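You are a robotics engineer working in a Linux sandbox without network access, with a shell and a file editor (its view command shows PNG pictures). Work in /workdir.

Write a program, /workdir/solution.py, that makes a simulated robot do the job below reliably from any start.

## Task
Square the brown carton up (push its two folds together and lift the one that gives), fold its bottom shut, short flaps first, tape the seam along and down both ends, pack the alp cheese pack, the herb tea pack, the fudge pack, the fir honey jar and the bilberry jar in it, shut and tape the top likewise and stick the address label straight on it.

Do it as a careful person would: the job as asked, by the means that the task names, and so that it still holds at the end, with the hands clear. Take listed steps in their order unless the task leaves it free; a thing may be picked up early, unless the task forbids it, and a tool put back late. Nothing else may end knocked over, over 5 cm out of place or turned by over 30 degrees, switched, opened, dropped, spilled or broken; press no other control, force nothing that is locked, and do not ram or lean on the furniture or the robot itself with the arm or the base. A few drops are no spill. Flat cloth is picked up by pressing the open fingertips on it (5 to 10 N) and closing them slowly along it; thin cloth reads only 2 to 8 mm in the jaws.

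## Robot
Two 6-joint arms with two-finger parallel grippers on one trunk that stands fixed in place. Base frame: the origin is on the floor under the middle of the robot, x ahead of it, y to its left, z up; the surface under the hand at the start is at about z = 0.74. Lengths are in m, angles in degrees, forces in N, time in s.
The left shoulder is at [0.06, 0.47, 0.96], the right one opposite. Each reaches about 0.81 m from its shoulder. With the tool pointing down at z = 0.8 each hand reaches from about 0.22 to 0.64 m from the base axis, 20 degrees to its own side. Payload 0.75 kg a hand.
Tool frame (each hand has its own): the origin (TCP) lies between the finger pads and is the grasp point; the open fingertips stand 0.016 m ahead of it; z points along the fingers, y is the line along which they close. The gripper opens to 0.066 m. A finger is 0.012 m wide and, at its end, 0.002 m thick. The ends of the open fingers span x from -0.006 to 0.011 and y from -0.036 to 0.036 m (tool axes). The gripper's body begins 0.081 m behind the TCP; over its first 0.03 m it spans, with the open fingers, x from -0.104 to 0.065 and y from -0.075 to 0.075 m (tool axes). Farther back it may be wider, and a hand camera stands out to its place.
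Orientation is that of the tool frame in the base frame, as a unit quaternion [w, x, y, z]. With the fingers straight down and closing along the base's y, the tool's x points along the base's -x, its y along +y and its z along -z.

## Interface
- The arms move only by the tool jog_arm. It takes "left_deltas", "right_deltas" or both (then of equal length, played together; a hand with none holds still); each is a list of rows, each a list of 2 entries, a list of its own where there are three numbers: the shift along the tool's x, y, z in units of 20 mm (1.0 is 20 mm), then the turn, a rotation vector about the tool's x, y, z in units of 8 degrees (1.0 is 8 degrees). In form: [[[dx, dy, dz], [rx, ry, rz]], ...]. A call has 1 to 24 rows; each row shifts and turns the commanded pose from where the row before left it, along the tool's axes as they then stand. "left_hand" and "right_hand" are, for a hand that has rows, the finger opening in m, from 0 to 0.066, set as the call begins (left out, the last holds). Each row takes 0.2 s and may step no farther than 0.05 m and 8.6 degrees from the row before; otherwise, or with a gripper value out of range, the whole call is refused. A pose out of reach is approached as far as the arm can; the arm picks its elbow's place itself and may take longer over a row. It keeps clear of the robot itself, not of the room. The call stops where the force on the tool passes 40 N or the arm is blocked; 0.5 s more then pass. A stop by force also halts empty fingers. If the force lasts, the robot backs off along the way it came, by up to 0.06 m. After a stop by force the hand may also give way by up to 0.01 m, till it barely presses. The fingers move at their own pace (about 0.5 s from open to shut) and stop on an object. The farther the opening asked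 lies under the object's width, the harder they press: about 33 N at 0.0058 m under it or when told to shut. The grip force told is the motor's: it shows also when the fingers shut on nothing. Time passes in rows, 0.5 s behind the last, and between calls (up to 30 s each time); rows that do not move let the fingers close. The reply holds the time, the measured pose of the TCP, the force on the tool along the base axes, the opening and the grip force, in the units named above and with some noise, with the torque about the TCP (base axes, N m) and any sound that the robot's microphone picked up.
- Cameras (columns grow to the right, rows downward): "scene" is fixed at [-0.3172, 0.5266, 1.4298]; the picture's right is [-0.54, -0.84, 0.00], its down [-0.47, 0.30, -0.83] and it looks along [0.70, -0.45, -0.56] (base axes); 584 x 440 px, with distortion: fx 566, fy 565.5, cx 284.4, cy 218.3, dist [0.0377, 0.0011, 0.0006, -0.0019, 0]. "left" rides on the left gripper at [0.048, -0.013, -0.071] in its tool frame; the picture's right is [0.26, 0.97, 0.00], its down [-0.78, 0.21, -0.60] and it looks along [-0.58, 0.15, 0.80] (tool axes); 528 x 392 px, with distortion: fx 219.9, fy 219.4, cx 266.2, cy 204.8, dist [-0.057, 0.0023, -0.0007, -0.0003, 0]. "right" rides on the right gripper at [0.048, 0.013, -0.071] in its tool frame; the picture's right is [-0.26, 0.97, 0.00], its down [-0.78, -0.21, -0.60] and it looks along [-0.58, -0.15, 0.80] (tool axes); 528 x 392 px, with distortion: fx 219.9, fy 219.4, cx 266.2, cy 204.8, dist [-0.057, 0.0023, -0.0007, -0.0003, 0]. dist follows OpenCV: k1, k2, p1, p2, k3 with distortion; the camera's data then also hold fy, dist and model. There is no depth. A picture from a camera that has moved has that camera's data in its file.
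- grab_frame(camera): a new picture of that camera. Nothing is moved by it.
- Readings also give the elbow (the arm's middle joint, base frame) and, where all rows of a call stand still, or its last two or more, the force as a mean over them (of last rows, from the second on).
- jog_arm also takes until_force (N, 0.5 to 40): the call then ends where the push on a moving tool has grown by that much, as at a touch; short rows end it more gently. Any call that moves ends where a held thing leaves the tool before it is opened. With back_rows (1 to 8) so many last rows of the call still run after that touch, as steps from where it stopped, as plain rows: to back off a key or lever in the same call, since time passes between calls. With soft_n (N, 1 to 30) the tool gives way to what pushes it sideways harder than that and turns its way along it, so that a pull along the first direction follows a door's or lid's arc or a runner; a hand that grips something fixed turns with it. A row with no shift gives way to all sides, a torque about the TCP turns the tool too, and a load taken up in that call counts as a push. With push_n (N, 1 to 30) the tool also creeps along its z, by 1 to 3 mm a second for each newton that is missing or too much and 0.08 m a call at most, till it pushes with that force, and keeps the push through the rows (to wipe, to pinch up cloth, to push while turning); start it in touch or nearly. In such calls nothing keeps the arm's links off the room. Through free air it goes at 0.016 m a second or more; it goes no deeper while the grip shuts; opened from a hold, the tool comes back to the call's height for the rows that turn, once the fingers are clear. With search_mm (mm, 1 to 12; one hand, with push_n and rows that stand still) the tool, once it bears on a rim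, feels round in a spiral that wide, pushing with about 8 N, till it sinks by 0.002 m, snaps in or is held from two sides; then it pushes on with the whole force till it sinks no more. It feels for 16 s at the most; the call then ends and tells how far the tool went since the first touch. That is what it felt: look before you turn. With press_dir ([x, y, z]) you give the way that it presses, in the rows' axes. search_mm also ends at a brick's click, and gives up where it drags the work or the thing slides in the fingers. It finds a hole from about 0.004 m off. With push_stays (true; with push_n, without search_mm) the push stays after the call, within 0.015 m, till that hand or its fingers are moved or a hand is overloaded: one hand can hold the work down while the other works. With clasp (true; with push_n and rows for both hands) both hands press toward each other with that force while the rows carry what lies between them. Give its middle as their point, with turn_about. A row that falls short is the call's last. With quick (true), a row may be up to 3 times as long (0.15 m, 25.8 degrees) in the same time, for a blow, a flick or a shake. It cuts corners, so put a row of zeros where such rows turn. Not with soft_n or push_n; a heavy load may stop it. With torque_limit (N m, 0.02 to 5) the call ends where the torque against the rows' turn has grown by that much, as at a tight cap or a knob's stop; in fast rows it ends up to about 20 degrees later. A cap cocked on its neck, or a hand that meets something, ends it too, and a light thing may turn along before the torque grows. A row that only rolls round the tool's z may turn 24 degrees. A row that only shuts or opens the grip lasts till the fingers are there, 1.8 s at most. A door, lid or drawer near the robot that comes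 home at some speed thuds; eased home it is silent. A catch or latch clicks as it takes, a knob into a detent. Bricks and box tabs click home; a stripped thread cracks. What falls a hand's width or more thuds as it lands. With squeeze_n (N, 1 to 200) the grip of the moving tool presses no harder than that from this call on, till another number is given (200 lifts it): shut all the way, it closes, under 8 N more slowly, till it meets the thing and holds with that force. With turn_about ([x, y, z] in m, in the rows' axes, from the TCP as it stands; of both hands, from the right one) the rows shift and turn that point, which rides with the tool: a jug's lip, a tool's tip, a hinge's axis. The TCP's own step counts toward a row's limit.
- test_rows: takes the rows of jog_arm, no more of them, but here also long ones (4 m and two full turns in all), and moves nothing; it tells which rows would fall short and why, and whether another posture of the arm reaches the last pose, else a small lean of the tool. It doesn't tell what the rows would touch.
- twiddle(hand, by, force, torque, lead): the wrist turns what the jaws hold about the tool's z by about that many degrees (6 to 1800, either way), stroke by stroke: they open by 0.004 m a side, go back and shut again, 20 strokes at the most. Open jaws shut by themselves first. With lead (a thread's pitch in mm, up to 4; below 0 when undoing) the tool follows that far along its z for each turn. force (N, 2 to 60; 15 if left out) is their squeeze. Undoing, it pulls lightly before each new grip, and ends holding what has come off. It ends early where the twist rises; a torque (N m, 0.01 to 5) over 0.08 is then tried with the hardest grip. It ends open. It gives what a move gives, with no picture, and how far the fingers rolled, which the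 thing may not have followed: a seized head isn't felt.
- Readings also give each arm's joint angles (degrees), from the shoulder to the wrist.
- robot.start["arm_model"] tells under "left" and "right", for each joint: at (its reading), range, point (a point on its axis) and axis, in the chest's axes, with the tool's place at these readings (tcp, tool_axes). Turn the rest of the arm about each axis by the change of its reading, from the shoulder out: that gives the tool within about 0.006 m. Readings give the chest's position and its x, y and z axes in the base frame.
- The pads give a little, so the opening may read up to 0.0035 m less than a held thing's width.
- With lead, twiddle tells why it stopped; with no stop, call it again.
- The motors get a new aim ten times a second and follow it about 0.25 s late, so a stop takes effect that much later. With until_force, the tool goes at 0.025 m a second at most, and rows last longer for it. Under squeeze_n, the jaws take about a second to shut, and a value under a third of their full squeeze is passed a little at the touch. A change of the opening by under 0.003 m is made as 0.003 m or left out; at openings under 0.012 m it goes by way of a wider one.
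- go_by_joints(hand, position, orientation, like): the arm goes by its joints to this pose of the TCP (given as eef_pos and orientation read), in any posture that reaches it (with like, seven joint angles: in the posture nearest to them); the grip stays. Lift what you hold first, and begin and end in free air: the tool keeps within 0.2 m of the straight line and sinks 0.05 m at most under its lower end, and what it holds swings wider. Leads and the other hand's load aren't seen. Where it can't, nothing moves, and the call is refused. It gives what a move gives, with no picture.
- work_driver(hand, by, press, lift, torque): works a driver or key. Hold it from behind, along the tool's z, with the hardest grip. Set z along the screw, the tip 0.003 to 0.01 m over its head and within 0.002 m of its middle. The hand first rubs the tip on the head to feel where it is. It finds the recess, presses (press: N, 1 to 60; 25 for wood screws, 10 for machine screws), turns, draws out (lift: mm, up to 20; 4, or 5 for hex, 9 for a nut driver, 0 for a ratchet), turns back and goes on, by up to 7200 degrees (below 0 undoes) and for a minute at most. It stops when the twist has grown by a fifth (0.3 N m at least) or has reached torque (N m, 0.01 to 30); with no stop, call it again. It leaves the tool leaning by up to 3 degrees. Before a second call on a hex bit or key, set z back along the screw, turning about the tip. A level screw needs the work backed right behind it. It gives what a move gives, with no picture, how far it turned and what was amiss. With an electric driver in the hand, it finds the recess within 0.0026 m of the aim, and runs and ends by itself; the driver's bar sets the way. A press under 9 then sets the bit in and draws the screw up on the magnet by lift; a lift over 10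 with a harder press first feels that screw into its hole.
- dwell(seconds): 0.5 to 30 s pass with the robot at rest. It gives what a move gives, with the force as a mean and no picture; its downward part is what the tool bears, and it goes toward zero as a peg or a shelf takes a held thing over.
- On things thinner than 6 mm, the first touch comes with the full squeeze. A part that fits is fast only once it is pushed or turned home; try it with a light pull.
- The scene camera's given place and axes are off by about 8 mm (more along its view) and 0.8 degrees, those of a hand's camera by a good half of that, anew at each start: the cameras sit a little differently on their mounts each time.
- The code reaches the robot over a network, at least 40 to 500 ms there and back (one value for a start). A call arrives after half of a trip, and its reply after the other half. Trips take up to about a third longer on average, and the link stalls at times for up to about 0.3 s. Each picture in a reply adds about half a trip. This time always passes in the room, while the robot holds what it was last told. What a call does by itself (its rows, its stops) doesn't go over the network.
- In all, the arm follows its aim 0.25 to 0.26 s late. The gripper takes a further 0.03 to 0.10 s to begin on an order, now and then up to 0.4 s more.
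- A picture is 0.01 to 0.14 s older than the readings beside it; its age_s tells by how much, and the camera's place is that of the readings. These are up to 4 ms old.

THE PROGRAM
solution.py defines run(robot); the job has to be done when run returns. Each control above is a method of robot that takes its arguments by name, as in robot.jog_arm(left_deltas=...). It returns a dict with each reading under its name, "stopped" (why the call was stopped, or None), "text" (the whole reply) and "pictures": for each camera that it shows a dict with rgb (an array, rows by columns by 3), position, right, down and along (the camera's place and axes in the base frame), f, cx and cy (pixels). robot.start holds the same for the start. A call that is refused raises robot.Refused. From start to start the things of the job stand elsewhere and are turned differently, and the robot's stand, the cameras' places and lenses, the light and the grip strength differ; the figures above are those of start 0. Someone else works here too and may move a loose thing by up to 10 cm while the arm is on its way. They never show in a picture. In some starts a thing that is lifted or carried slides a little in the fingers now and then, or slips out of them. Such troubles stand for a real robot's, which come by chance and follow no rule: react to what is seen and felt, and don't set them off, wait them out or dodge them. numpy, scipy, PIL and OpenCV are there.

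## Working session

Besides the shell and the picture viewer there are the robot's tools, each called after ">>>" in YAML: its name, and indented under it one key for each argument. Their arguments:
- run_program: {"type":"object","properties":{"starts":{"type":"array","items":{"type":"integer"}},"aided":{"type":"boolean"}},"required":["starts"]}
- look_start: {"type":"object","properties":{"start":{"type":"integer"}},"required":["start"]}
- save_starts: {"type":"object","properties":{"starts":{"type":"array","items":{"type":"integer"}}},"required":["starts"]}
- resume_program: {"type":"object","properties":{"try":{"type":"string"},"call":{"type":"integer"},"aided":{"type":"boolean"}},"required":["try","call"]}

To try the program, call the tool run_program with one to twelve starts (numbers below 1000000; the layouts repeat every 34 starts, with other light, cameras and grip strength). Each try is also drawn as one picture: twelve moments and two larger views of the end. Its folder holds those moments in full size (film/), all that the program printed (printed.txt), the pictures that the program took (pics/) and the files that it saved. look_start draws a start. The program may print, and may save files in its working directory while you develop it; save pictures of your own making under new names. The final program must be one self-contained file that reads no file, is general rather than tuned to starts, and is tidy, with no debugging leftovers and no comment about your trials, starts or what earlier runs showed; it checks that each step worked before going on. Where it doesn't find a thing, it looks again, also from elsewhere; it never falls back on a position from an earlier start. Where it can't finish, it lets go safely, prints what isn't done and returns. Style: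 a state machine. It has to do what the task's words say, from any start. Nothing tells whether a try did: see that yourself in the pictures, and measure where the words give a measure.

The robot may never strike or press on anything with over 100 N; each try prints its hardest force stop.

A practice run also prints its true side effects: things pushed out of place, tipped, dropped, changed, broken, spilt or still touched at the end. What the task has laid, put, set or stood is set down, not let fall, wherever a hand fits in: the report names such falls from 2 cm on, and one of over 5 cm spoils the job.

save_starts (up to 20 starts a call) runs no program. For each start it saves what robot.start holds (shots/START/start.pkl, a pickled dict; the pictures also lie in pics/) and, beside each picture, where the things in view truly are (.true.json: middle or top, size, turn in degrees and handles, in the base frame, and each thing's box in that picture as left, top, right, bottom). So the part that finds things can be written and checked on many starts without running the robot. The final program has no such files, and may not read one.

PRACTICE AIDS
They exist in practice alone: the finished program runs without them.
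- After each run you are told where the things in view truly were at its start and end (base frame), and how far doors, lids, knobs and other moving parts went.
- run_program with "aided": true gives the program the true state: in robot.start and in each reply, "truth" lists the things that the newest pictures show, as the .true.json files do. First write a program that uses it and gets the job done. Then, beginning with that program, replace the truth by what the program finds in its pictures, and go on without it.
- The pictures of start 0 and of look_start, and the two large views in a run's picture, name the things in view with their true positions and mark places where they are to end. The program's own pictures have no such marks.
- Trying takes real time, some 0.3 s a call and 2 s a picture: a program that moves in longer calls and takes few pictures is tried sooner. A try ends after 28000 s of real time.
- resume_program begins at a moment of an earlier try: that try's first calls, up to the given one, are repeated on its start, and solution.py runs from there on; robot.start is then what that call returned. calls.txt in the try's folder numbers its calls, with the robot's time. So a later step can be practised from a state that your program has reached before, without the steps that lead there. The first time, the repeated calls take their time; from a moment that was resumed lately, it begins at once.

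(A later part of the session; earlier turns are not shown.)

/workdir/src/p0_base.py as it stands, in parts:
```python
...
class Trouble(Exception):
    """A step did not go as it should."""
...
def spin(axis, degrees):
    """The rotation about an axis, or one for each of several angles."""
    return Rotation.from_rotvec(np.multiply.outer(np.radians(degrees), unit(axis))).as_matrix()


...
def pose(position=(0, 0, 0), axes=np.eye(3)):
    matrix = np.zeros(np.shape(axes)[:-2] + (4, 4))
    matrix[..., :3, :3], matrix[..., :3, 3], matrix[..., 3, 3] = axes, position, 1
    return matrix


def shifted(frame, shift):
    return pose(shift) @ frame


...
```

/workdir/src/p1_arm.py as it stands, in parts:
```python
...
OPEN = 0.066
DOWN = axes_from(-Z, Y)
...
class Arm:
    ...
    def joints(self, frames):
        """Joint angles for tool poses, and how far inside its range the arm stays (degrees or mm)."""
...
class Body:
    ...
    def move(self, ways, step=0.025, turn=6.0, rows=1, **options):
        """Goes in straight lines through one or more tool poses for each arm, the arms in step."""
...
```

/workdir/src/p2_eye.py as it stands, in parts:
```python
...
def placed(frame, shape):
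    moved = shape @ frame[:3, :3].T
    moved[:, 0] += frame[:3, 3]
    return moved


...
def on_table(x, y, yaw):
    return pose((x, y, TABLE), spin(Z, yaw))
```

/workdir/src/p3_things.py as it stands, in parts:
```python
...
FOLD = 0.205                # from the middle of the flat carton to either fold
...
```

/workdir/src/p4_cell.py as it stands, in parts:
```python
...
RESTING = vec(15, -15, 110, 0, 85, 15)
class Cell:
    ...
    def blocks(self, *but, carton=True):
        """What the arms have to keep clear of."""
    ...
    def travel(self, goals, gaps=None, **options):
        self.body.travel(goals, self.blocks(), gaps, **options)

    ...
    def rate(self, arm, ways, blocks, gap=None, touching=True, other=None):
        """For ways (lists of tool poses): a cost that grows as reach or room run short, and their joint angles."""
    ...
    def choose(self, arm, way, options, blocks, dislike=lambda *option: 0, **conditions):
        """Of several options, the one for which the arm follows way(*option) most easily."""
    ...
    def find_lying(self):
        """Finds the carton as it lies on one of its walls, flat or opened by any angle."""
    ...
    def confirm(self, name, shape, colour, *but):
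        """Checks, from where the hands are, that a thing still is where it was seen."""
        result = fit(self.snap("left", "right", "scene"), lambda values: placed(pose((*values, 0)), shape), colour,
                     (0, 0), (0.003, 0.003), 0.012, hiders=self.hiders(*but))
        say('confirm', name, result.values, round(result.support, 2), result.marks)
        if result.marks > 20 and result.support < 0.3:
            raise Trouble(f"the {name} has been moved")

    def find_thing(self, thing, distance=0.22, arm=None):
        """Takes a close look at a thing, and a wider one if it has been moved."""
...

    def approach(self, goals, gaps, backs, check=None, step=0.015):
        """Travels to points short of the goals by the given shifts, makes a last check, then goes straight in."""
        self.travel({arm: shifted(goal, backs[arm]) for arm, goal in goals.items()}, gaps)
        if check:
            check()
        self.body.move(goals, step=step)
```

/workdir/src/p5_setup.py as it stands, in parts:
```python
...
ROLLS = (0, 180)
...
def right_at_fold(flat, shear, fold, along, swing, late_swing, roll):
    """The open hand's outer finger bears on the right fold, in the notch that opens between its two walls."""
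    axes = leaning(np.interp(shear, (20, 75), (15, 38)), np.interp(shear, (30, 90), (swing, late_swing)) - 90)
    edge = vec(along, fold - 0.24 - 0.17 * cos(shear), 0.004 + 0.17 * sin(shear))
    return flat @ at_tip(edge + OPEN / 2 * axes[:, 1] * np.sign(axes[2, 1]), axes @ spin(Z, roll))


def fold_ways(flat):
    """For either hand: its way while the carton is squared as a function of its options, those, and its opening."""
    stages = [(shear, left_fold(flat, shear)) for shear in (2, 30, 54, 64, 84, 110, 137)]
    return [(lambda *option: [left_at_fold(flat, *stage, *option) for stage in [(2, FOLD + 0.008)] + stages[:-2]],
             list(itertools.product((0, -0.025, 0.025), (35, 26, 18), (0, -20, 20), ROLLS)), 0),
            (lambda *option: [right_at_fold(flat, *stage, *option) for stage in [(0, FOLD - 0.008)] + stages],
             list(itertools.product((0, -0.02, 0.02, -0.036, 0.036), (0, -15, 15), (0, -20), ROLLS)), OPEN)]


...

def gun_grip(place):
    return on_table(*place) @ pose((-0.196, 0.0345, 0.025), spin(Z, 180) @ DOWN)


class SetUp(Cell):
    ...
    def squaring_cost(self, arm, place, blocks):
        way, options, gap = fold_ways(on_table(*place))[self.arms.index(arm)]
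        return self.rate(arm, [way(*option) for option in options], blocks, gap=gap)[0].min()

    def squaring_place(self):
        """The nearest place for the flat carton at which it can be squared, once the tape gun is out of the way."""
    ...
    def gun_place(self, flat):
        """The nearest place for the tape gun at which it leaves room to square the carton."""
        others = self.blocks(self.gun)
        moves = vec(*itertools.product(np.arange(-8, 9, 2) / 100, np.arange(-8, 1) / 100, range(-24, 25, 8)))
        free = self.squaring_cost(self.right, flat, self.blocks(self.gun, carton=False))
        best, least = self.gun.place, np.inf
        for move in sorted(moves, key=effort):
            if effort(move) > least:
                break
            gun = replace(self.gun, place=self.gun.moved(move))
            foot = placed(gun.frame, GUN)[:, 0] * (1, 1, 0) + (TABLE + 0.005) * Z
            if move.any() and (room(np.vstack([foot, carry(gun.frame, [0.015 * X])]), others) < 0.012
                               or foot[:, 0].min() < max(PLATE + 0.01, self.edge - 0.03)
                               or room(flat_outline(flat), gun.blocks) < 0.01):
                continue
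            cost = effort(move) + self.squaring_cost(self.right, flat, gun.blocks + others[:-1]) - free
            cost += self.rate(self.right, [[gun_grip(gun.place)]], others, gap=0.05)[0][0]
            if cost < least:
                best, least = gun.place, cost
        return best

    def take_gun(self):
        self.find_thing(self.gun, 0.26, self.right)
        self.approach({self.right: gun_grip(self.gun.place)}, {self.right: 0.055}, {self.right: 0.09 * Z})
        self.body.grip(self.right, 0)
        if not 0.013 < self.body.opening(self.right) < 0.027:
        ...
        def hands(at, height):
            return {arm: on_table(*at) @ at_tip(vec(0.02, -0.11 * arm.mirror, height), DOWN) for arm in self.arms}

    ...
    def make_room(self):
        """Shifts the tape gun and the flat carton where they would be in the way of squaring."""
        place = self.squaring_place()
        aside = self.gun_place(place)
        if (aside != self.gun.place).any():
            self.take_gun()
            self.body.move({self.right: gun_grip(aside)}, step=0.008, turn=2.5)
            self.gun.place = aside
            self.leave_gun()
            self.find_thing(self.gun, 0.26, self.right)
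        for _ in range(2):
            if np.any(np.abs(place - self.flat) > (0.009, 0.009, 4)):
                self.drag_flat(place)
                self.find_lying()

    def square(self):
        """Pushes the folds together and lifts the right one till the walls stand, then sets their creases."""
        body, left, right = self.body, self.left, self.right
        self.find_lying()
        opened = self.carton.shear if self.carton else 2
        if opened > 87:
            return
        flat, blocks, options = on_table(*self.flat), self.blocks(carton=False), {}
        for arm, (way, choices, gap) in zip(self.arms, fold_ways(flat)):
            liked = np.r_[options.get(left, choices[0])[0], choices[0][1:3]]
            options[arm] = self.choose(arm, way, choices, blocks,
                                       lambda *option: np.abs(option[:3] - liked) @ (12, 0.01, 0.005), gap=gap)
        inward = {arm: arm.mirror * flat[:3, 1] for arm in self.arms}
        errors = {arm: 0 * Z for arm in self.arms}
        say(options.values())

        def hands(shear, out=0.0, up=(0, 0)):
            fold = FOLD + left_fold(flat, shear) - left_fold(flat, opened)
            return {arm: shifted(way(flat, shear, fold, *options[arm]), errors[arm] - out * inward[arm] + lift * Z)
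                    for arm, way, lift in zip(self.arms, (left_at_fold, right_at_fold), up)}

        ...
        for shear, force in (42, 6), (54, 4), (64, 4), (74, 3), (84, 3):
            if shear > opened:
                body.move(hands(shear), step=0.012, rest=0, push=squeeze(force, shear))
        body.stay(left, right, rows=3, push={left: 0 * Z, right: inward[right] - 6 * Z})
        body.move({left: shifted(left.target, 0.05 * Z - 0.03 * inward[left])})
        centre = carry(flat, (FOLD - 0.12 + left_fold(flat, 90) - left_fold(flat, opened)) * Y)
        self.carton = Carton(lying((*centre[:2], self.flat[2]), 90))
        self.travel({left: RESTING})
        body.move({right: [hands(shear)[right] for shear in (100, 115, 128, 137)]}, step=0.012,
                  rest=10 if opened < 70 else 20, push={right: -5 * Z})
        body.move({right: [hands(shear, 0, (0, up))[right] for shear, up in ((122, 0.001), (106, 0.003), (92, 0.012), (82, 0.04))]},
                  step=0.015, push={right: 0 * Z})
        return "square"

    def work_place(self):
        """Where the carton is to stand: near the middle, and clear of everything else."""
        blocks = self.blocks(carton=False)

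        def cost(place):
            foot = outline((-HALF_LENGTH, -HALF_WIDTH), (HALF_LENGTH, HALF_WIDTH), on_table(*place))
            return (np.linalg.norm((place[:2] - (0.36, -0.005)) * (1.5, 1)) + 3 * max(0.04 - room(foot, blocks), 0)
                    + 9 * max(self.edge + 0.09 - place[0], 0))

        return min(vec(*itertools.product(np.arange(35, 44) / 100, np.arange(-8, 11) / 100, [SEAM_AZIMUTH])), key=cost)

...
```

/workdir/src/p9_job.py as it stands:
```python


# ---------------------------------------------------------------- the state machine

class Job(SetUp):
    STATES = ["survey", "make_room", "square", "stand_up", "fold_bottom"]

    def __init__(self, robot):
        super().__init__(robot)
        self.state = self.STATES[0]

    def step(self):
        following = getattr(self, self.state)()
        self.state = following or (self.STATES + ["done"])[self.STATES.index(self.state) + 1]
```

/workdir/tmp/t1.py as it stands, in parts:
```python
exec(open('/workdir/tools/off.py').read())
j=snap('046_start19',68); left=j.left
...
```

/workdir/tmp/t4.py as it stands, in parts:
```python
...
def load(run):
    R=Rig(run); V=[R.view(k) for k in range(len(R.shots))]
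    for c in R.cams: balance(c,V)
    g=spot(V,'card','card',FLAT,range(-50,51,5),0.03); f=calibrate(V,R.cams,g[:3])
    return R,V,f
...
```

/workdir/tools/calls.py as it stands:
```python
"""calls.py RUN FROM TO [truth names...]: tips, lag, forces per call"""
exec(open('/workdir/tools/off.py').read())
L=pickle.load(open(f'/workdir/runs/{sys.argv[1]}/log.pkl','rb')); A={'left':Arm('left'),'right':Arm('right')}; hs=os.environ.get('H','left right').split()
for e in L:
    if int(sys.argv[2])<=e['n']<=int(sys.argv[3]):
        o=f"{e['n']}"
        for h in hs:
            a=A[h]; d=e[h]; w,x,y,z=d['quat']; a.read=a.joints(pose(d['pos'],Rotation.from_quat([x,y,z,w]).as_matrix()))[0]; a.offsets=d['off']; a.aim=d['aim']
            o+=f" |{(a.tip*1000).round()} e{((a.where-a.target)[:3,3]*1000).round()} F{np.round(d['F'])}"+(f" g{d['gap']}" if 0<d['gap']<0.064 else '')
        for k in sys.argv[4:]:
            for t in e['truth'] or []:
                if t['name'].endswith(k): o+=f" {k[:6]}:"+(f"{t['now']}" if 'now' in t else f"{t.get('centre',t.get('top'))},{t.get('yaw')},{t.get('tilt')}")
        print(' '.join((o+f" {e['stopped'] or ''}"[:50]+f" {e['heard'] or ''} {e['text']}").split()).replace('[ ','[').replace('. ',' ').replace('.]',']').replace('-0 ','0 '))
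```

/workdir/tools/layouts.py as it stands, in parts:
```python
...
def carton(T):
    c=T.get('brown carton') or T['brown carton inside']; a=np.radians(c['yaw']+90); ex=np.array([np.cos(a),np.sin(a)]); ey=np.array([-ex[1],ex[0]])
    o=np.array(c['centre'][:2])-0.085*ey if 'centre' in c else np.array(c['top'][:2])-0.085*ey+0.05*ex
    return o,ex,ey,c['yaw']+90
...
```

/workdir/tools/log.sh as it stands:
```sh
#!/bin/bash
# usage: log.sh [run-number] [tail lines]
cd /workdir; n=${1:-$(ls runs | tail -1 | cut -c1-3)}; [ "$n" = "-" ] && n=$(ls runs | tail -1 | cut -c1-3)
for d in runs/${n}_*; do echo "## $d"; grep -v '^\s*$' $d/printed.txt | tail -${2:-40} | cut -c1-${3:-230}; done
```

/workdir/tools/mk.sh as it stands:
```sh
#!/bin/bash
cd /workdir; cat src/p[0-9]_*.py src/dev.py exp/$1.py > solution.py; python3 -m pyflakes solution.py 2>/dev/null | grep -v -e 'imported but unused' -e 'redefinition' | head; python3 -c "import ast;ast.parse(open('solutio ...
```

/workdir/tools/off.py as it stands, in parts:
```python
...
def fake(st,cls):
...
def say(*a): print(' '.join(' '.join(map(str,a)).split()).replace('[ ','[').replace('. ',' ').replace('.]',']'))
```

>>> run_program:
  starts: [4,8,19]
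  aided: true

```text
start 4: the program ran to its end; ended at 133 s after 85 calls; force stops 0; side effects: none; picture: runs/054_start4/film.png
truly, at the start (base frame, m): brown carton middle [0.271, 0.074, 0.742], turned -78.0 degrees; alp cheese pack middle [0.249, 0.256, 0.761], turned 179.0 degrees; brown carton inside top [0.222, 0.064, 0.828], turned -78.0 degrees; herb tea pack middle [0.317, 0.451, 0.762], turned -71.0 degrees; fudge pack middle [0.364, 0.299, 0.756], turned -11.0 degrees; fir honey jar middle [0.474, 0.462, 0.764], turned -168.0 degrees; bilberry jar middle [0.515, 0.333, 0.764], turned -174.0 degrees; address label middle [0.265, -0.484, 0.815], turned -121.0 degrees; brown carton back top flap middle [0.402, -0.072, 0.752], turned to 0.0 degrees (shut 90.0, open 0.0); brown carton back wall middle [0.305, -0.092, 0.752], turned to 178.0 degrees (shut 90.0, open 0.0); brown carton front top flap middle [0.368, 0.095, 0.742], turned to 0.0 degrees (shut 90.0, open 0.0); brown carton left top flap middle [0.357, 0.128, 0.749], turned to 0.0 degrees (shut 90.0, open 0.0); brown carton left wall middle [0.264, 0.109, 0.749], turned to 2.0 degrees (shut 90.0, open 0.0); brown carton back bottom flap middle [0.209, -0.112, 0.752], turned to 0.0 degrees (shut 90.0, open 0.0); brown carton left bottom flap middle [0.171, 0.089, 0.749], turned to 0.0 degrees (shut 90.0, open 0.0); leaflet middle [0.702, 0.076, 0.873], turned -95.0 degrees
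truly, at the end (base frame, m): brown carton middle [0.34, -0.03, 0.742], turned -88.0 degrees; alp cheese pack middle [0.249, 0.256, 0.761], turned 179.0 degrees; herb tea pack middle [0.317, 0.451, 0.762], turned -71.0 degrees; fudge pack middle [0.364, 0.299, 0.756], turned -11.0 degrees; fir honey jar middle [0.474, 0.462, 0.764], turned -168.0 degrees; bilberry jar middle [0.515, 0.333, 0.764], turned -174.0 degrees; address label middle [0.265, -0.484, 0.815], turned -121.0 degrees; brown carton back wall middle [0.34, -0.044, 0.915], turned to 94.6 degrees (shut 90.0, open 0.0); brown carton back top flap middle [0.439, -0.041, 0.915], turned to 0.0 degrees (shut 90.0, open 0.0); brown carton back bottom flap middle [0.242, -0.046, 0.915], turned to 0.0 degrees (shut 90.0, open 0.0); brown carton right wall middle [0.344, -0.159, 0.828], turned to 85.4 degrees (shut 90.0, open 0.0); brown carton left wall middle [0.337, 0.085, 0.829], turned to 85.4 degrees (shut 90.0, open 0.0); brown carton left top flap middle [0.432, 0.087, 0.829], turned to 0.0 degrees (shut 90.0, open 0.0); brown carton right top flap middle [0.438, -0.156, 0.828], turned to -0.0 degrees (shut 90.0, open 0.0); brown carton right bottom flap middle [0.249, -0.161, 0.828], turned to -0.0 degrees (shut 90.0, open 0.0); brown carton left bottom flap middle [0.242, 0.082, 0.829], turned to 0.0 degrees (shut 90.0, open 0.0)
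truly, parts that move: brown carton back top flap turns from 90 (shut) to 0 (open) degrees: 0 at the start, 0 to 0 on the way, 0 at the end; brown carton back wall turns from 90 (shut) to 0 (open) degrees: 178 at the start, 45 to 178 on the way, 94.6 at the end; brown carton front top flap turns from 90 (shut) to 0 (open) degrees: 0 at the start, 0 to 0 on the way, 0 at the end; brown carton left top flap turns from 90 (shut) to 0 (open) degrees: 0 at the start, 0 to 0 on the way, 0 at the end; brown carton left wall turns from 90 (shut) to 0 (open) degrees: 2 at the start, 2 to 135 on the way, 85.4 at the end; brown carton back bottom flap turns from 90 (shut) to 0 (open) degrees: 0 at the start, 0 to 0 on the way, 0 at the end; brown carton left bottom flap turns from 90 (shut) to 0 (open) degrees: 0 at the start, 0 to 0 on the way, 0 at the end; brown carton front bottom flap turns from 90 (shut) to 0 (open) degrees: 0 at the start, 0 to 0 on the way, 0 at the end

start 8: the program ran to its end; ended at 86 s after 41 calls; force stops 0; side effects: none; picture: runs/054_start8/film.png
truly, at the start (base frame, m): brown carton middle [0.307, -0.055, 0.742], turned -59.0 degrees; alp cheese pack middle [0.343, 0.34, 0.761], turned 3.0 degrees; brown carton inside top [0.265, -0.081, 0.828], turned -59.0 degrees; herb tea pack middle [0.582, 0.154, 0.762], turned -50.0 degrees; fudge pack middle [0.334, 0.189, 0.756], turned 69.0 degrees; fir honey jar middle [0.227, 0.194, 0.764], turned -135.0 degrees; bilberry jar middle [0.426, 0.223, 0.764], turned -172.0 degrees; address label middle [0.289, -0.568, 0.815], turned -72.0 degrees; brown carton back wall middle [0.395, -0.201, 0.752], turned to 178.0 degrees (shut 90.0, open 0.0); brown carton back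 top flap middle [0.479, -0.15, 0.752], turned to 0.0 degrees (shut 90.0, open 0.0); brown carton back bottom flap middle [0.31, -0.252, 0.752], turned to 0.0 degrees (shut 90.0, open 0.0); red tape gun middle [0.469, -0.379, 0.769], turned 10.0 degrees; brown carton left top flap middle [0.371, 0.024, 0.749], turned to 0.0 degrees (shut 90.0, open 0.0); brown carton front top flap middle [0.392, -0.004, 0.742], turned to 0.0 degrees (shut 90.0, open 0.0); brown carton left wall middle [0.289, -0.025, 0.749], turned to 2.0 degrees (shut 90.0, open 0.0); brown carton front bottom flap middle [0.222, -0.106, 0.742], turned to 0.0 degrees (shut 90.0, open 0.0)
truly, at the end (base frame, m): brown carton middle [0.307, -0.055, 0.742], turned -59.0 degrees; alp cheese pack middle [0.343, 0.34, 0.761], turned 3.0 degrees; brown carton inside top [0.265, -0.081, 0.828], turned -59.0 degrees; herb tea pack middle [0.582, 0.154, 0.762], turned -50.0 degrees; fudge pack middle [0.334, 0.189, 0.756], turned 69.0 degrees; fir honey jar middle [0.227, 0.194, 0.764], turned -135.0 degrees; bilberry jar middle [0.426, 0.223, 0.764], turned -172.0 degrees; address label middle [0.289, -0.568, 0.815], turned -72.0 degrees; red tape gun middle [0.469, -0.379, 0.769], turned 10.0 degrees; brown carton right bottom flap middle [0.331, -0.28, 0.745], turned to -0.0 degrees (shut 90.0, open 0.0); brown carton right wall middle [0.413, -0.231, 0.745], turned to 2.0 degrees (shut 90.0, open 0.0); label feeder middle [0.314, -0.56, 0.777], turned -72.0 degrees; brown carton back bottom flap middle [0.31, -0.252, 0.752], turned to 0.0 degrees (shut 90.0, open 0.0); brown carton back wall middle [0.395, -0.201, 0.752], turned to 178.0 degrees (shut 90.0, open 0.0); brown carton right top flap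 middle [0.494, -0.182, 0.745], turned to -0.0 degrees (shut 90.0, open 0.0); brown carton back top flap middle [0.479, -0.15, 0.752], turned to 0.0 degrees (shut 90.0, open 0.0)
truly, parts that move: brown carton back wall turns from 90 (shut) to 0 (open) degrees: 178 at the start, 178 to 178 on the way, 178 at the end; brown carton back top flap turns from 90 (shut) to 0 (open) degrees: 0 at the start, 0 to 0 on the way, 0 at the end; brown carton back bottom flap turns from 90 (shut) to 0 (open) degrees: 0 at the start, 0 to 0 on the way, 0 at the end; brown carton left top flap turns from 90 (shut) to 0 (open) degrees: 0 at the start, 0 to 0 on the way, 0 at the end; brown carton front top flap turns from 90 (shut) to 0 (open) degrees: 0 at the start, 0 to 0 on the way, 0 at the end; brown carton left wall turns from 90 (shut) to 0 (open) degrees: 2 at the start, 2 to 2 on the way, 2 at the end; brown carton front bottom flap turns from 90 (shut) to 0 (open) degrees: 0 at the start, 0 to 0 on the way, 0 at the end; brown carton left bottom flap turns from 90 (shut) to 0 (open) degrees: 0 at the start, 0 to 0 on the way, 0 at the end

start 19: the program ran to its end; ended at 118 s after 71 calls; force stops 0; side effects: w carton back bottom is still touched; w carton right bottom is still touched; picture: runs/054_start19/film.png
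truly, at the start (base frame, m): brown carton middle [0.454, 0.193, 0.742], turned -85.0 degrees; alp cheese pack middle [0.413, 0.384, 0.761], turned 50.0 degrees; brown carton inside top [0.404, 0.189, 0.828], turned -85.0 degrees; herb tea pack middle [0.594, 0.365, 0.762], turned -34.0 degrees; fudge pack middle [0.616, 0.505, 0.756], turned 20.0 degrees; fir honey jar middle [0.458, 0.491, 0.764], turned 47.0 degrees; bilberry jar middle [0.714, 0.472, 0.764], turned -84.0 degrees; address label middle [0.527, -0.366, 0.815], turned -110.0 degrees; brown carton back bottom flap middle [0.37, 0.015, 0.752], turned to 0.0 degrees (shut 90.0, open 0.0); brown carton front bottom flap middle [0.355, 0.185, 0.742], turned to 0.0 degrees (shut 90.0, open 0.0); brown carton back wall middle [0.468, 0.023, 0.752], turned to 178.0 degrees (shut 90.0, open 0.0); brown carton left bottom flap middle [0.356, 0.22, 0.749], turned to 0.0 degrees (shut 90.0, open 0.0); brown carton left wall middle [0.451, 0.228, 0.749], turned to 2.0 degrees (shut 90.0, open 0.0); brown carton back top flap middle [0.567, 0.032, 0.752], turned to 0.0 degrees (shut 90.0, open 0.0); brown carton front top flap middle [0.552, 0.201, 0.742], turned to 0.0 degrees (shut 90.0, open 0.0); brown carton left top flap middle [0.546, 0.236, 0.749], turned to 0.0 degrees (shut 90.0, open 0.0)
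truly, at the end (base frame, m): brown carton middle [0.434, -0.004, 0.811], turned -98.0 degrees; alp cheese pack middle [0.413, 0.384, 0.761], turned 50.0 degrees; herb tea pack middle [0.594, 0.365, 0.762], turned -34.0 degrees; fudge pack middle [0.616, 0.505, 0.756], turned 20.0 degrees; fir honey jar middle [0.458, 0.491, 0.764], turned 47.0 degrees; bilberry jar middle [0.714, 0.472, 0.764], turned -84.0 degrees; address label middle [0.527, -0.366, 0.815], turned -110.0 degrees; brown carton right bottom flap middle [0.343, -0.072, 0.959], turned to -0.1 degrees (shut 90.0, open 0.0); brown carton right wall middle [0.435, -0.09, 0.947], turned to 80.2 degrees (shut 90.0, open 0.0); brown carton back wall middle [0.465, 0.041, 0.976], turned to 99.8 degrees (shut 90.0, open 0.0); brown carton back bottom flap middle [0.369, 0.06, 0.989], turned to 0.0 degrees (shut 90.0, open 0.0); brown carton right top flap middle [0.527, -0.109, 0.934], turned to 0.0 degrees (shut 90.0, open 0.0); brown carton back top flap middle [0.561, 0.021, 0.963], turned to 0.1 degrees (shut 90.0, open 0.0); brown carton left bottom flap middle [0.372, 0.146, 0.854], turned to -0.0 degrees (shut 90.0, open 0.0); brown carton front bottom flap middle [0.338, 0.016, 0.825], turned to 1.0 degrees (shut 90.0, open 0.0); brown carton left wall middle [0.464, 0.127, 0.841], turned to 80.2 degrees (shut 90.0, open 0.0)
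truly, parts that move: brown carton back bottom flap turns from 90 (shut) to 0 (open) degrees: 0 at the start, 0 to 0 on the way, 0 at the end; brown carton front bottom flap turns from 90 (shut) to 0 (open) degrees: 0 at the start, 0 to 1 on the way, 1 at the end; brown carton back wall turns from 90 (shut) to 0 (open) degrees: 178 at the start, 45 to 178 on the way, 99.8 at the end; brown carton left bottom flap turns from 90 (shut) to 0 (open) degrees: 0 at the start, 0 to 0 on the way, -0 at the end; brown carton left wall turns from 90 (shut) to 0 (open) degrees: 2 at the start, 2 to 135 on the way, 80.2 at the end; brown carton back top flap turns from 90 (shut) to 0 (open) degrees: 0 at the start, 0 to 0.1 on the way, 0.1 at the end; brown carton front top flap turns from 90 (shut) to 0 (open) degrees: 0 at the start, 0 to 0.1 on the way, 0.1 at the end; brown carton left top flap turns from 90 (shut) to 0 (open) degrees: 0 at the start, 0 to 0 on the way, 0 at the end
```

```bash
cd /workdir; bash tools/log.sh - 40 200
```

```text
## runs/054_start19
[0 0s] survey
[37 54s] make_room
[37 54s] square
[41 69s] flat [0.467 0.112 5.266] 0.72
[41 69s] dict_values([(0.025, 26, -20, 0), (-0.036, 0, -20, 0)])
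[45 74s] confirm carton [-0.001 -0.001] 0.74 268
[49 79s] table [0 0 -0.001] [0 0 -0.001]
[55 88s] lag 0.0023 28.4
[67 115s] square
[71 117s] box [0.513 -0.046 0.828] az 143 sh 91 [-0 0 0 0] sup 0.07 | true [0.45 0.017 0.896] az 82 up -0.12 bW100 lW80 rW80
[71 117s] box [0.514 -0.045 0.828] az 143 sh 91 [0 0 -0 0] sup 0.07 | true [0.45 0.017 0.896] az 82 up -0.12 bW100 lW80 rW80
[71 117s] flat [0.329 -0.088 0.481] 0.29
[71 117s] box [0.509 -0.048 0.774] az 143 sh 22 [-0 -0 -0 -0] sup 0.04 | true [0.45 0.017 0.896] az 82 up -0.12 bW100 lW80 rW80
[71 117s] box [0.509 -0.048 0.774] az 143 sh 22 [-0 -0 -0 -0] sup 0.04 | true [0.45 0.017 0.896] az 82 up -0.12 bW100 lW80 rW80
[71 117s] box [0.468 -0.047 0.805] az 136 sh 47 [0 0 0 0] sup 0.03 | true [0.45 0.017 0.896] az 82 up -0.12 bW100 lW80 rW80
[71 117s] box [0.468 -0.047 0.805] az 135 sh 47 [0 0 0 -0] sup 0.03 | true [0.45 0.017 0.896] az 82 up -0.12 bW100 lW80 rW80
[71 117s] box [0.468 -0.019 0.825] az 145 sh 73 [0 -0 -0 0] sup 0.04 | true [0.45 0.017 0.896] az 82 up -0.12 bW100 lW80 rW80
[71 117s] box [0.468 -0.019 0.825] az 146 sh 74 [0 -0 -0 0] sup 0.04 | true [0.45 0.017 0.896] az 82 up -0.12 bW100 lW80 rW80
EXC Trouble('the carton was not found') [('drive', 1548), ('step', 1478), ('square', 1328), ('find_lying', 1127)]
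calls 71 real 161s cpu 16s
## runs/054_start4
[0 0s] survey
[37 54s] make_room
[41 72s] confirm carton [-0.001 -0.001] 0.41 145
[52 86s] flat [0.353 -0.05 1.378] 0.87
[52 86s] square
[56 88s] flat [0.353 -0.05 1.367] 0.86
[56 88s] dict_values([(0, 26, 0, 180), (0, 0, 0, 0)])
[60 92s] confirm carton [-0.001 -0.001] 0.78 230
[64 98s] table [0 0 0.001] [0 0 0.002]
[70 107s] lag 0.0001 30.5
[81 129s] square
[85 133s] box [0.344 -0.035 0.828] az 91 sh 86 [0 0 0 0] sup 0.80 | true [0.34 -0.039 0.828] az 92 up -0.00 bW95 lW85 rW85
[85 133s] box [0.344 -0.035 0.828] az 91 sh 86 [0 0 0 0] sup 0.80 | true [0.34 -0.039 0.828] az 92 up -0.00 bW95 lW85 rW85
EXC Trouble('the right arm has no way to get there') [('drive', 1548), ('step', 1478), ('square', 1335), ('choose', 1047)]
calls 85 real 179s cpu 17s
## runs/054_start8
[0 0s] survey
[36 51s] make_room
[39 76s] thing tape gun [0.621 -0.406 9.699] [0.76 0.59] ([0.469, -0.379, 0.769], 10.0)
EXC Trouble('a pose was out of reach') [('drive', 1548), ('step', 1478), ('make_room', 1315), ('take_gun', 1287), ('approach', 1171), ('travel', 1021), ('travel', 454), ('play', 373), ('send', 388)]
calls 41 real 108s cpu 23s
```

```bash
cd /workdir; H=right python tools/calls.py 054_start8 36 42 | cut -c1-700; python - <<'EOF'
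import pickle,numpy as np
L=pickle.load(open('/workdir/runs/054_start8/log.pkl','rb'))
for e in L[-3:]: print(e['n'],e['right']['q'],e['right']['aim'].round())
EOF
python tools/calls.py 054_start19 60 70 "left wall" "brown carton"| cut -c1-170
```

```text
37 |[472 -422 929] e[0 0 0] F[5 0 0]
40 |[445 -413 872] e[0 -1 0] F[4 -1 -1] g0.055
41 |[425 -405 841] e[3 0 2] F[4 1 -1] g0.055 time: 86.3 left_eef_pos: [0.4881, 0.3639, 1.0033] left_orientation: [-0.214, -0.593, 0.751, -0.197] left_contact_force: [1.9, -0.2, 0.2] left_moment: [-0.04, 0.02, 0.0] left_finger_gap: 0.066 left_finger_force: 0.0 left_joint angles: [-0.5, 18.4, 0.0, 82.5, 33.4, 86.3, 71.7] left_elbow: [0.2112, 0.4711, 1.2259] right_eef_pos: [0.4284, -0.4024, 0.8574] right_orientation: [-0.014, 0.999, 0.03, 0.011] right_contact_force: [4.4, 0.6, -1.0] right_moment: [0.01, 0.11, -0.04] right_finger_gap: 0.055 right_finger_force: 0.1 right_joint angles: [9.6, 13.8, 0.0, 113.1, 1.8, 51.7, -175.0] right_elbow: [0
37 [-4.2, 16.9, 0.0, 92.3, 22.6, 75.8, 25.3] [-3. 16. 93. 20. 76. 27.]
40 [3.6, 14.8, 0.0, 104.8, 10.7, 61.3, -92.2] [  4.  15. 105.   9.  63. -91.]
41 [9.6, 13.8, 0.0, 113.1, 1.8, 51.7, -175.0] [  10.   14.  114.    0.   53. -179.]
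60 |[483 226 749] e[2 -2 -2] F[-4 5 1] |[446 -10 933] e[-4 2 1] F[3 2 4] left w:86.3 brown :[0.476, 0.097, 0.746],-96.0,2
61 |[485 226 748] e[3 -3 -3] F[-2 1 -0] |[445 -14 932] e[-5 -2 -0] F[0 -1 10] left w:84.5 brown :[0.477, 0.097, 0.745],-96.0,2
62 |[478 256 797] e[0 -3 -4] F[5 -1 -3] |[445 -15 932] e[-5 -3 -0] F[0 -1 8] left w:82.6 brown :[0.477, 0.097, 0.742],-96.0,0
63 |[377 340 968] e[0 -3 -1] F[5 -1 -0] |[445 -15 932] e[-4 -3 -0] F[0 -2 8] left w:82.3 brown :[0.477, 0.097, 0.742],-96.0,0
64 |[328 396 1025] e[-2 -1 2] F[4 -1 1] |[445 -16 932] e[-4 -3 -0] F[0 -1 7] left w:82.2 brown :[0.477, 0.097, 0.742],-96.0,0
65 |[327 397 1024] e[-3 -1 1] F[2 -1 -0] |[441 126 881] e[3 -3 2] F[-5 -10 13] left w:135.0 brown :[0.482, 0.092, 0.742],-95.0,0
66 |[327 397 1024] e[-3 -1 1] F[3 -1 0] |[441 126 881] e[3 -3 2] F[-4 -10 14] left w:135.0 brown :[0.482, 0.092, 0.742],-95.0,0
67 |[326 397 1024] e[-4 -1 1] F[4 0 -0] |[446 -11 963] e[-3 0 -8] F[4 5 -1] left w:84.3 brown :[0.489, 0.07, 0.759],-91.0,8
68 |[358 221 1035] e[-1 -1 -4] F[0 0 3] |[420 -30 1049] e[0 0 -4] F[0 0 -4] left w:80.3 brown :[0.434, -0.004, 0.811],-98.0,27
```

View /workdir/runs/054_start19/film.png

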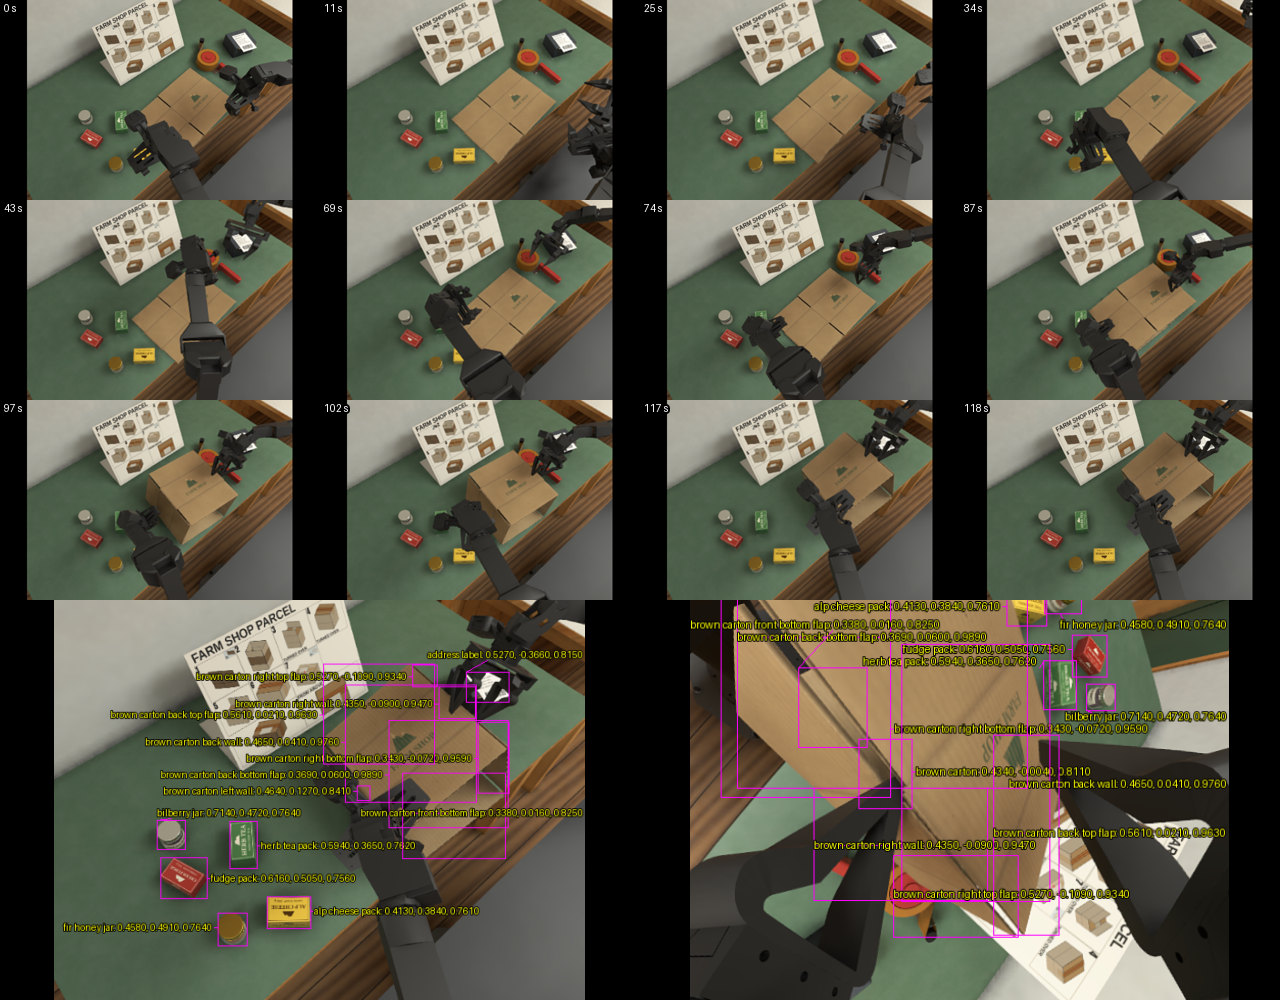

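```bash
cd /workdir; python - <<'EOF'
s=open('src/p5_setup.py').read()
s=s.replace("(0, -0.02, 0.02, -0.036, 0.036), (0, -15, 15), (0, -20), ROLLS","(0, -0.018, 0.018), (0, -15, 15, -28), (0, -20), ROLLS")
s=s.replace('''def gun_grip(place):
    return on_table(*place) @ pose((-0.196, 0.0345, 0.025), spin(Z, 180) @ DOWN)
''','''def gun_grip(place, roll=180):
    return on_table(*place) @ pose((-0.196, 0.0345, 0.025), spin(Z, roll) @ DOWN)
''')
s=s.replace('''            cost += self.rate(self.right, [[gun_grip(gun.place)]], others, gap=0.05)[0][0]
            if cost < least:
                best, least = gun.place, cost
        return best

    def take_gun(self):
        self.find_thing(self.gun, 0.26, self.right)
        self.approach({self.right: gun_grip(self.gun.place)}, {self.right: 0.055}, {self.right: 0.09 * Z})
''','''            if cost < least and self.in_reach(gun.place):
                best, least = gun.place, cost
        return best

    def in_reach(self, gun_place):
        """Whether the wrist turns far enough to take the tape gun there as it is held for taping."""
        q, margin = self.right.joints(gun_grip(gun_place))
        return margin > 3 and q[5] < 0

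    def take_gun(self, roll):
        gun = self.gun
        self.find_thing(gun, 0.26, self.right)
        self.approach({self.right: gun_grip(gun.place, roll)}, {self.right: 0.055}, {self.right: 0.09 * Z},
                      lambda: self.confirm_thing(gun))
''')
s=s.replace('''            self.take_gun()
            self.body.move({self.right: gun_grip(aside)}, step=0.008, turn=2.5)''','''            self.take_gun(0)
            self.body.move({self.right: gun_grip(aside, 0)}, step=0.008, turn=2.5)''')
s=s.replace('''        if opened > 87:
            return
''','''        if opened > 72:
            return
''')
a=s.index('        body.move({right: [hands(shear)[right] for shear in (100, 115, 128, 137)]}'); b=s.index('    def work_place(self):')
s=s[:a]+'''        self.bend_walls(lambda shear: hands(shear)[right], 84, 137, 16)

    def bend_walls(self, hand, start, extreme, hold):
        """Leads the top corner on past square and keeps it there for some rows, while the creases take a set."""
        self.body.move({self.right: [hand(shear) for shear in np.linspace(start, extreme, 5)[1:]]}, step=0.012,
                       rest=hold, push={self.right: -6 * Z})
        back = [shifted(hand(90 + share * (extreme - 90)), up * Z)
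                for share, up in ((0.68, 0.001), (0.35, 0.003), (0.05, 0.012), (-0.15, 0.04))]
        self.body.move({self.right: back}, step=0.015, push={self.right: 0 * Z})

    def true_up(self):
        """Bends the walls again, one way or the other, till they stand square by themselves."""
        right = self.right
        for hold in 20, 50, 0:
            self.find_lying()
            opened, flat = self.carton.shear if self.carton else 0, on_table(*self.flat)
            if opened < 72:
                return "square"
            if abs(opened - 90) < (3 if hold else 5):
                return
            if not hold:
                raise Trouble("the walls do not stay square")
            extreme = 137 if opened < 90 else 50

            def hand(shear, *option):
                return right_at_fold(flat, shear, FOLD + 0.008, *option) @ pose(-0.003 * Z)

            option = self.choose(right, lambda *option: [hand(shear, *option) for shear in np.linspace(opened, extreme, 4)],
                                 fold_ways(flat)[1][1], self.blocks(carton=False), lambda along, *_: 20 * abs(along), gap=OPEN)
            self.travel({self.left: RESTING})
            self.approach({right: shifted(hand(opened, *option), 0.005 * Z)}, {right: OPEN}, {right: 0.04 * Z}, self.confirm_carton)
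            self.body.move({right: hand(opened, *option)}, rows=4, push={right: -6 * Z})
            self.bend_walls(lambda shear: hand(shear, *option), opened, extreme, hold)
            self.carton.shear = 90

'''+s[b:]
open('src/p5_setup.py','w').write(s)
s=open('src/p4_cell.py').read()
s=s.replace('''    def approach(self, goals''','''    def confirm_thing(self, thing):
        self.confirm(thing.name, placed(thing.frame, thing.shape), thing.outline, thing)

    def approach(self, goals''')
open('src/p4_cell.py','w').write(s)
s=open('src/p9_job.py').read()
s=s.replace('"square", "stand_up"','"square", "true_up", "stand_up"')
open('src/p9_job.py','w').write(s)
EOF
cat > tmp/t2.py <<'EOF'
exec(open('/workdir/tools/off.py').read())
import time
for st in map(int,sys.argv[1:]):
    try: c=fake(st,SetUp)
    except Exception as e: print(st,repr(e)); continue
    t=time.time()
    p=c.squaring_place(); o=f'{st} flat {c.flat} move {(p-c.flat)}'
    if c.gun.place is not None:
        g=c.gun_place(p); o+=f' gun {c.gun.place} {g-c.gun.place} q6 {c.right.joints(gun_grip(g))[0][5]:.0f}'; c.gun.place=g
    say(o,[round(float(c.squaring_cost(a,p,c.blocks(carton=False))),2) for a in c.arms],f'{time.time()-t:.0f}s')
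EOF
python tmp/t2.py $(seq 0 16) > tmp/a.txt 2>&1 & python tmp/t2.py $(seq 17 33) > tmp/b.txt 2>&1; wait; cat tmp/a.txt tmp/b.txt
```

```text
0 flat [0.426 -0.079 27 ] move [0 0 0] [0.52, 0.0] 0s
1 flat [0.418 0 0 ] move [0 0 0] [0.23, 0.0] 0s
2 flat [0.405 0.041 11 ] move [0 0 0] [0.0, 0.0] 0s
3 flat [0.468 -0.1 0 ] move [0 0 0] [0.0, 0.0] 0s
4 flat [0.289 -0.009 12 ] move [0.06 0 -16 ] [0.0, 0.0] 0s
5 flat [0.368 0.05 0 ] move [0 0 0] [0.27, 0.0] 0s
6 flat [0.423 -0.035 12 ] move [0.02 0 -16 ] [0.01, 0.0] 5s
7 flat [0.451 0.037 5 ] move [0 0 0] gun [0.573 -0.308 1 ] [-0.02 -0.03 0 ] q6 -152 [0.23, 0.0] 1s
8 flat [0.351 -0.128 31 ] move [0.02 -0.04 -24 ] gun [0.617 -0.405 10 ] [-0.023 -0.128 -24 ] q6 -163 [0.0, 0.0] 7s
9 flat [0.418 -0.1 0 ] move [0 0 -8] [0.0, 0.0] 1s
10 flat [0.468 -0.1 0 ] move [-0.02 0 8 ] [0.06, 0.0] 2s
11 flat [0.488 -0.068 7 ] move [0 0 0] [0.02, 0.0] 0s
12 flat [0.354 -0.056 8 ] move [0.02 -0.02 0 ] [0.01, 0.0] 0s
13 flat [0.429 -0.036 0 ] move [0 0 0] [0.0, 0.0] 0s
14 flat [0.418 0.1 0 ] move [0 0 0] gun [0.577 -0.232 5 ] [0.02 -0.01 0 ] q6 -149 [0.0, 0.0] 0s
15 flat [0.418 0 0 ] move [0 0 0] [0.54, 0.0] 0s
16 flat [0.445 -0.085 9 ] move [0 0 0] [0.08, 0.0] 0s
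17 flat [0.432 -0.036 21 ] move [0 0 0] [0.11, 0.0] 0s
18 flat [0.384 0.12 -15 ] move [0 0 0] gun [0.654 -0.328 0 ] [0 0 0] q6 -156 [0.0, 0.0] 0s
19 flat [0.461 0.108 5 ] move [0 0 0] [0.0, 0.24] 0s
20 flat [0.45 0.121 -11 ] move [0 0 0] gun [0.552 -0.199 7 ] [0.02 -0.02 0 ] q6 -147 [0.0, 0.31] 0s
21 flat [0.379 -0.05 7 ] move [0 0 0] [0.0, 0.0] 0s
22 flat [0.349 0.03 14 ] move [0.02 -0.02 -8 ] [0.02, 0.0] 0s
23 flat [0.418 0 0 ] move [0 0 0] [0.0, 0.0] 0s
24 flat [0.42 -0.029 16 ] move [0 0 0] [0.0, 0.0] 0s
25 flat [0.433 0.054 -4 ] move [0 0 0] gun [0.577 -0.282 5 ] [0.02 0 0 ] q6 -154 [0.0, 0.01] 0s
26 flat [0.444 -0.057 3 ] move [0 0 0] [0.0, 0.0] 0s
27 flat [0.342 -0.128 7 ] move [0.02 0 -8 ] [0.07, 0.0] 1s
28 flat [0.338 0.062 13 ] move [0.02 -0.02 -16 ] [0.0, 0.0] 1s
29 flat [0.468 -0.1 0 ] move [0 0.01 -8 ] [0.02, 0.0] 1s
30 flat [0.368 -0.05 0 ] move [0 0 0] [0.26, 0.0] 0s
31 flat [0.435 -0.107 -8 ] move [0 0.01 8 ] [0.11, 0.0] 3s
32 flat [0.468 0.05 0 ] move [-0.02 -0.02 16 ] gun [0.627 -0.282 5 ] [-0.04 -0.04 0 ] q6 -158 [0.21, 0.0] 7s
33 flat [0.36 0.019 -25 ] move [0.04 -0.03 8 ] [0.0, 0.0] 1s
```

```bash
cd /workdir; bash tools/mk.sh j
```

```text
(no output)
```

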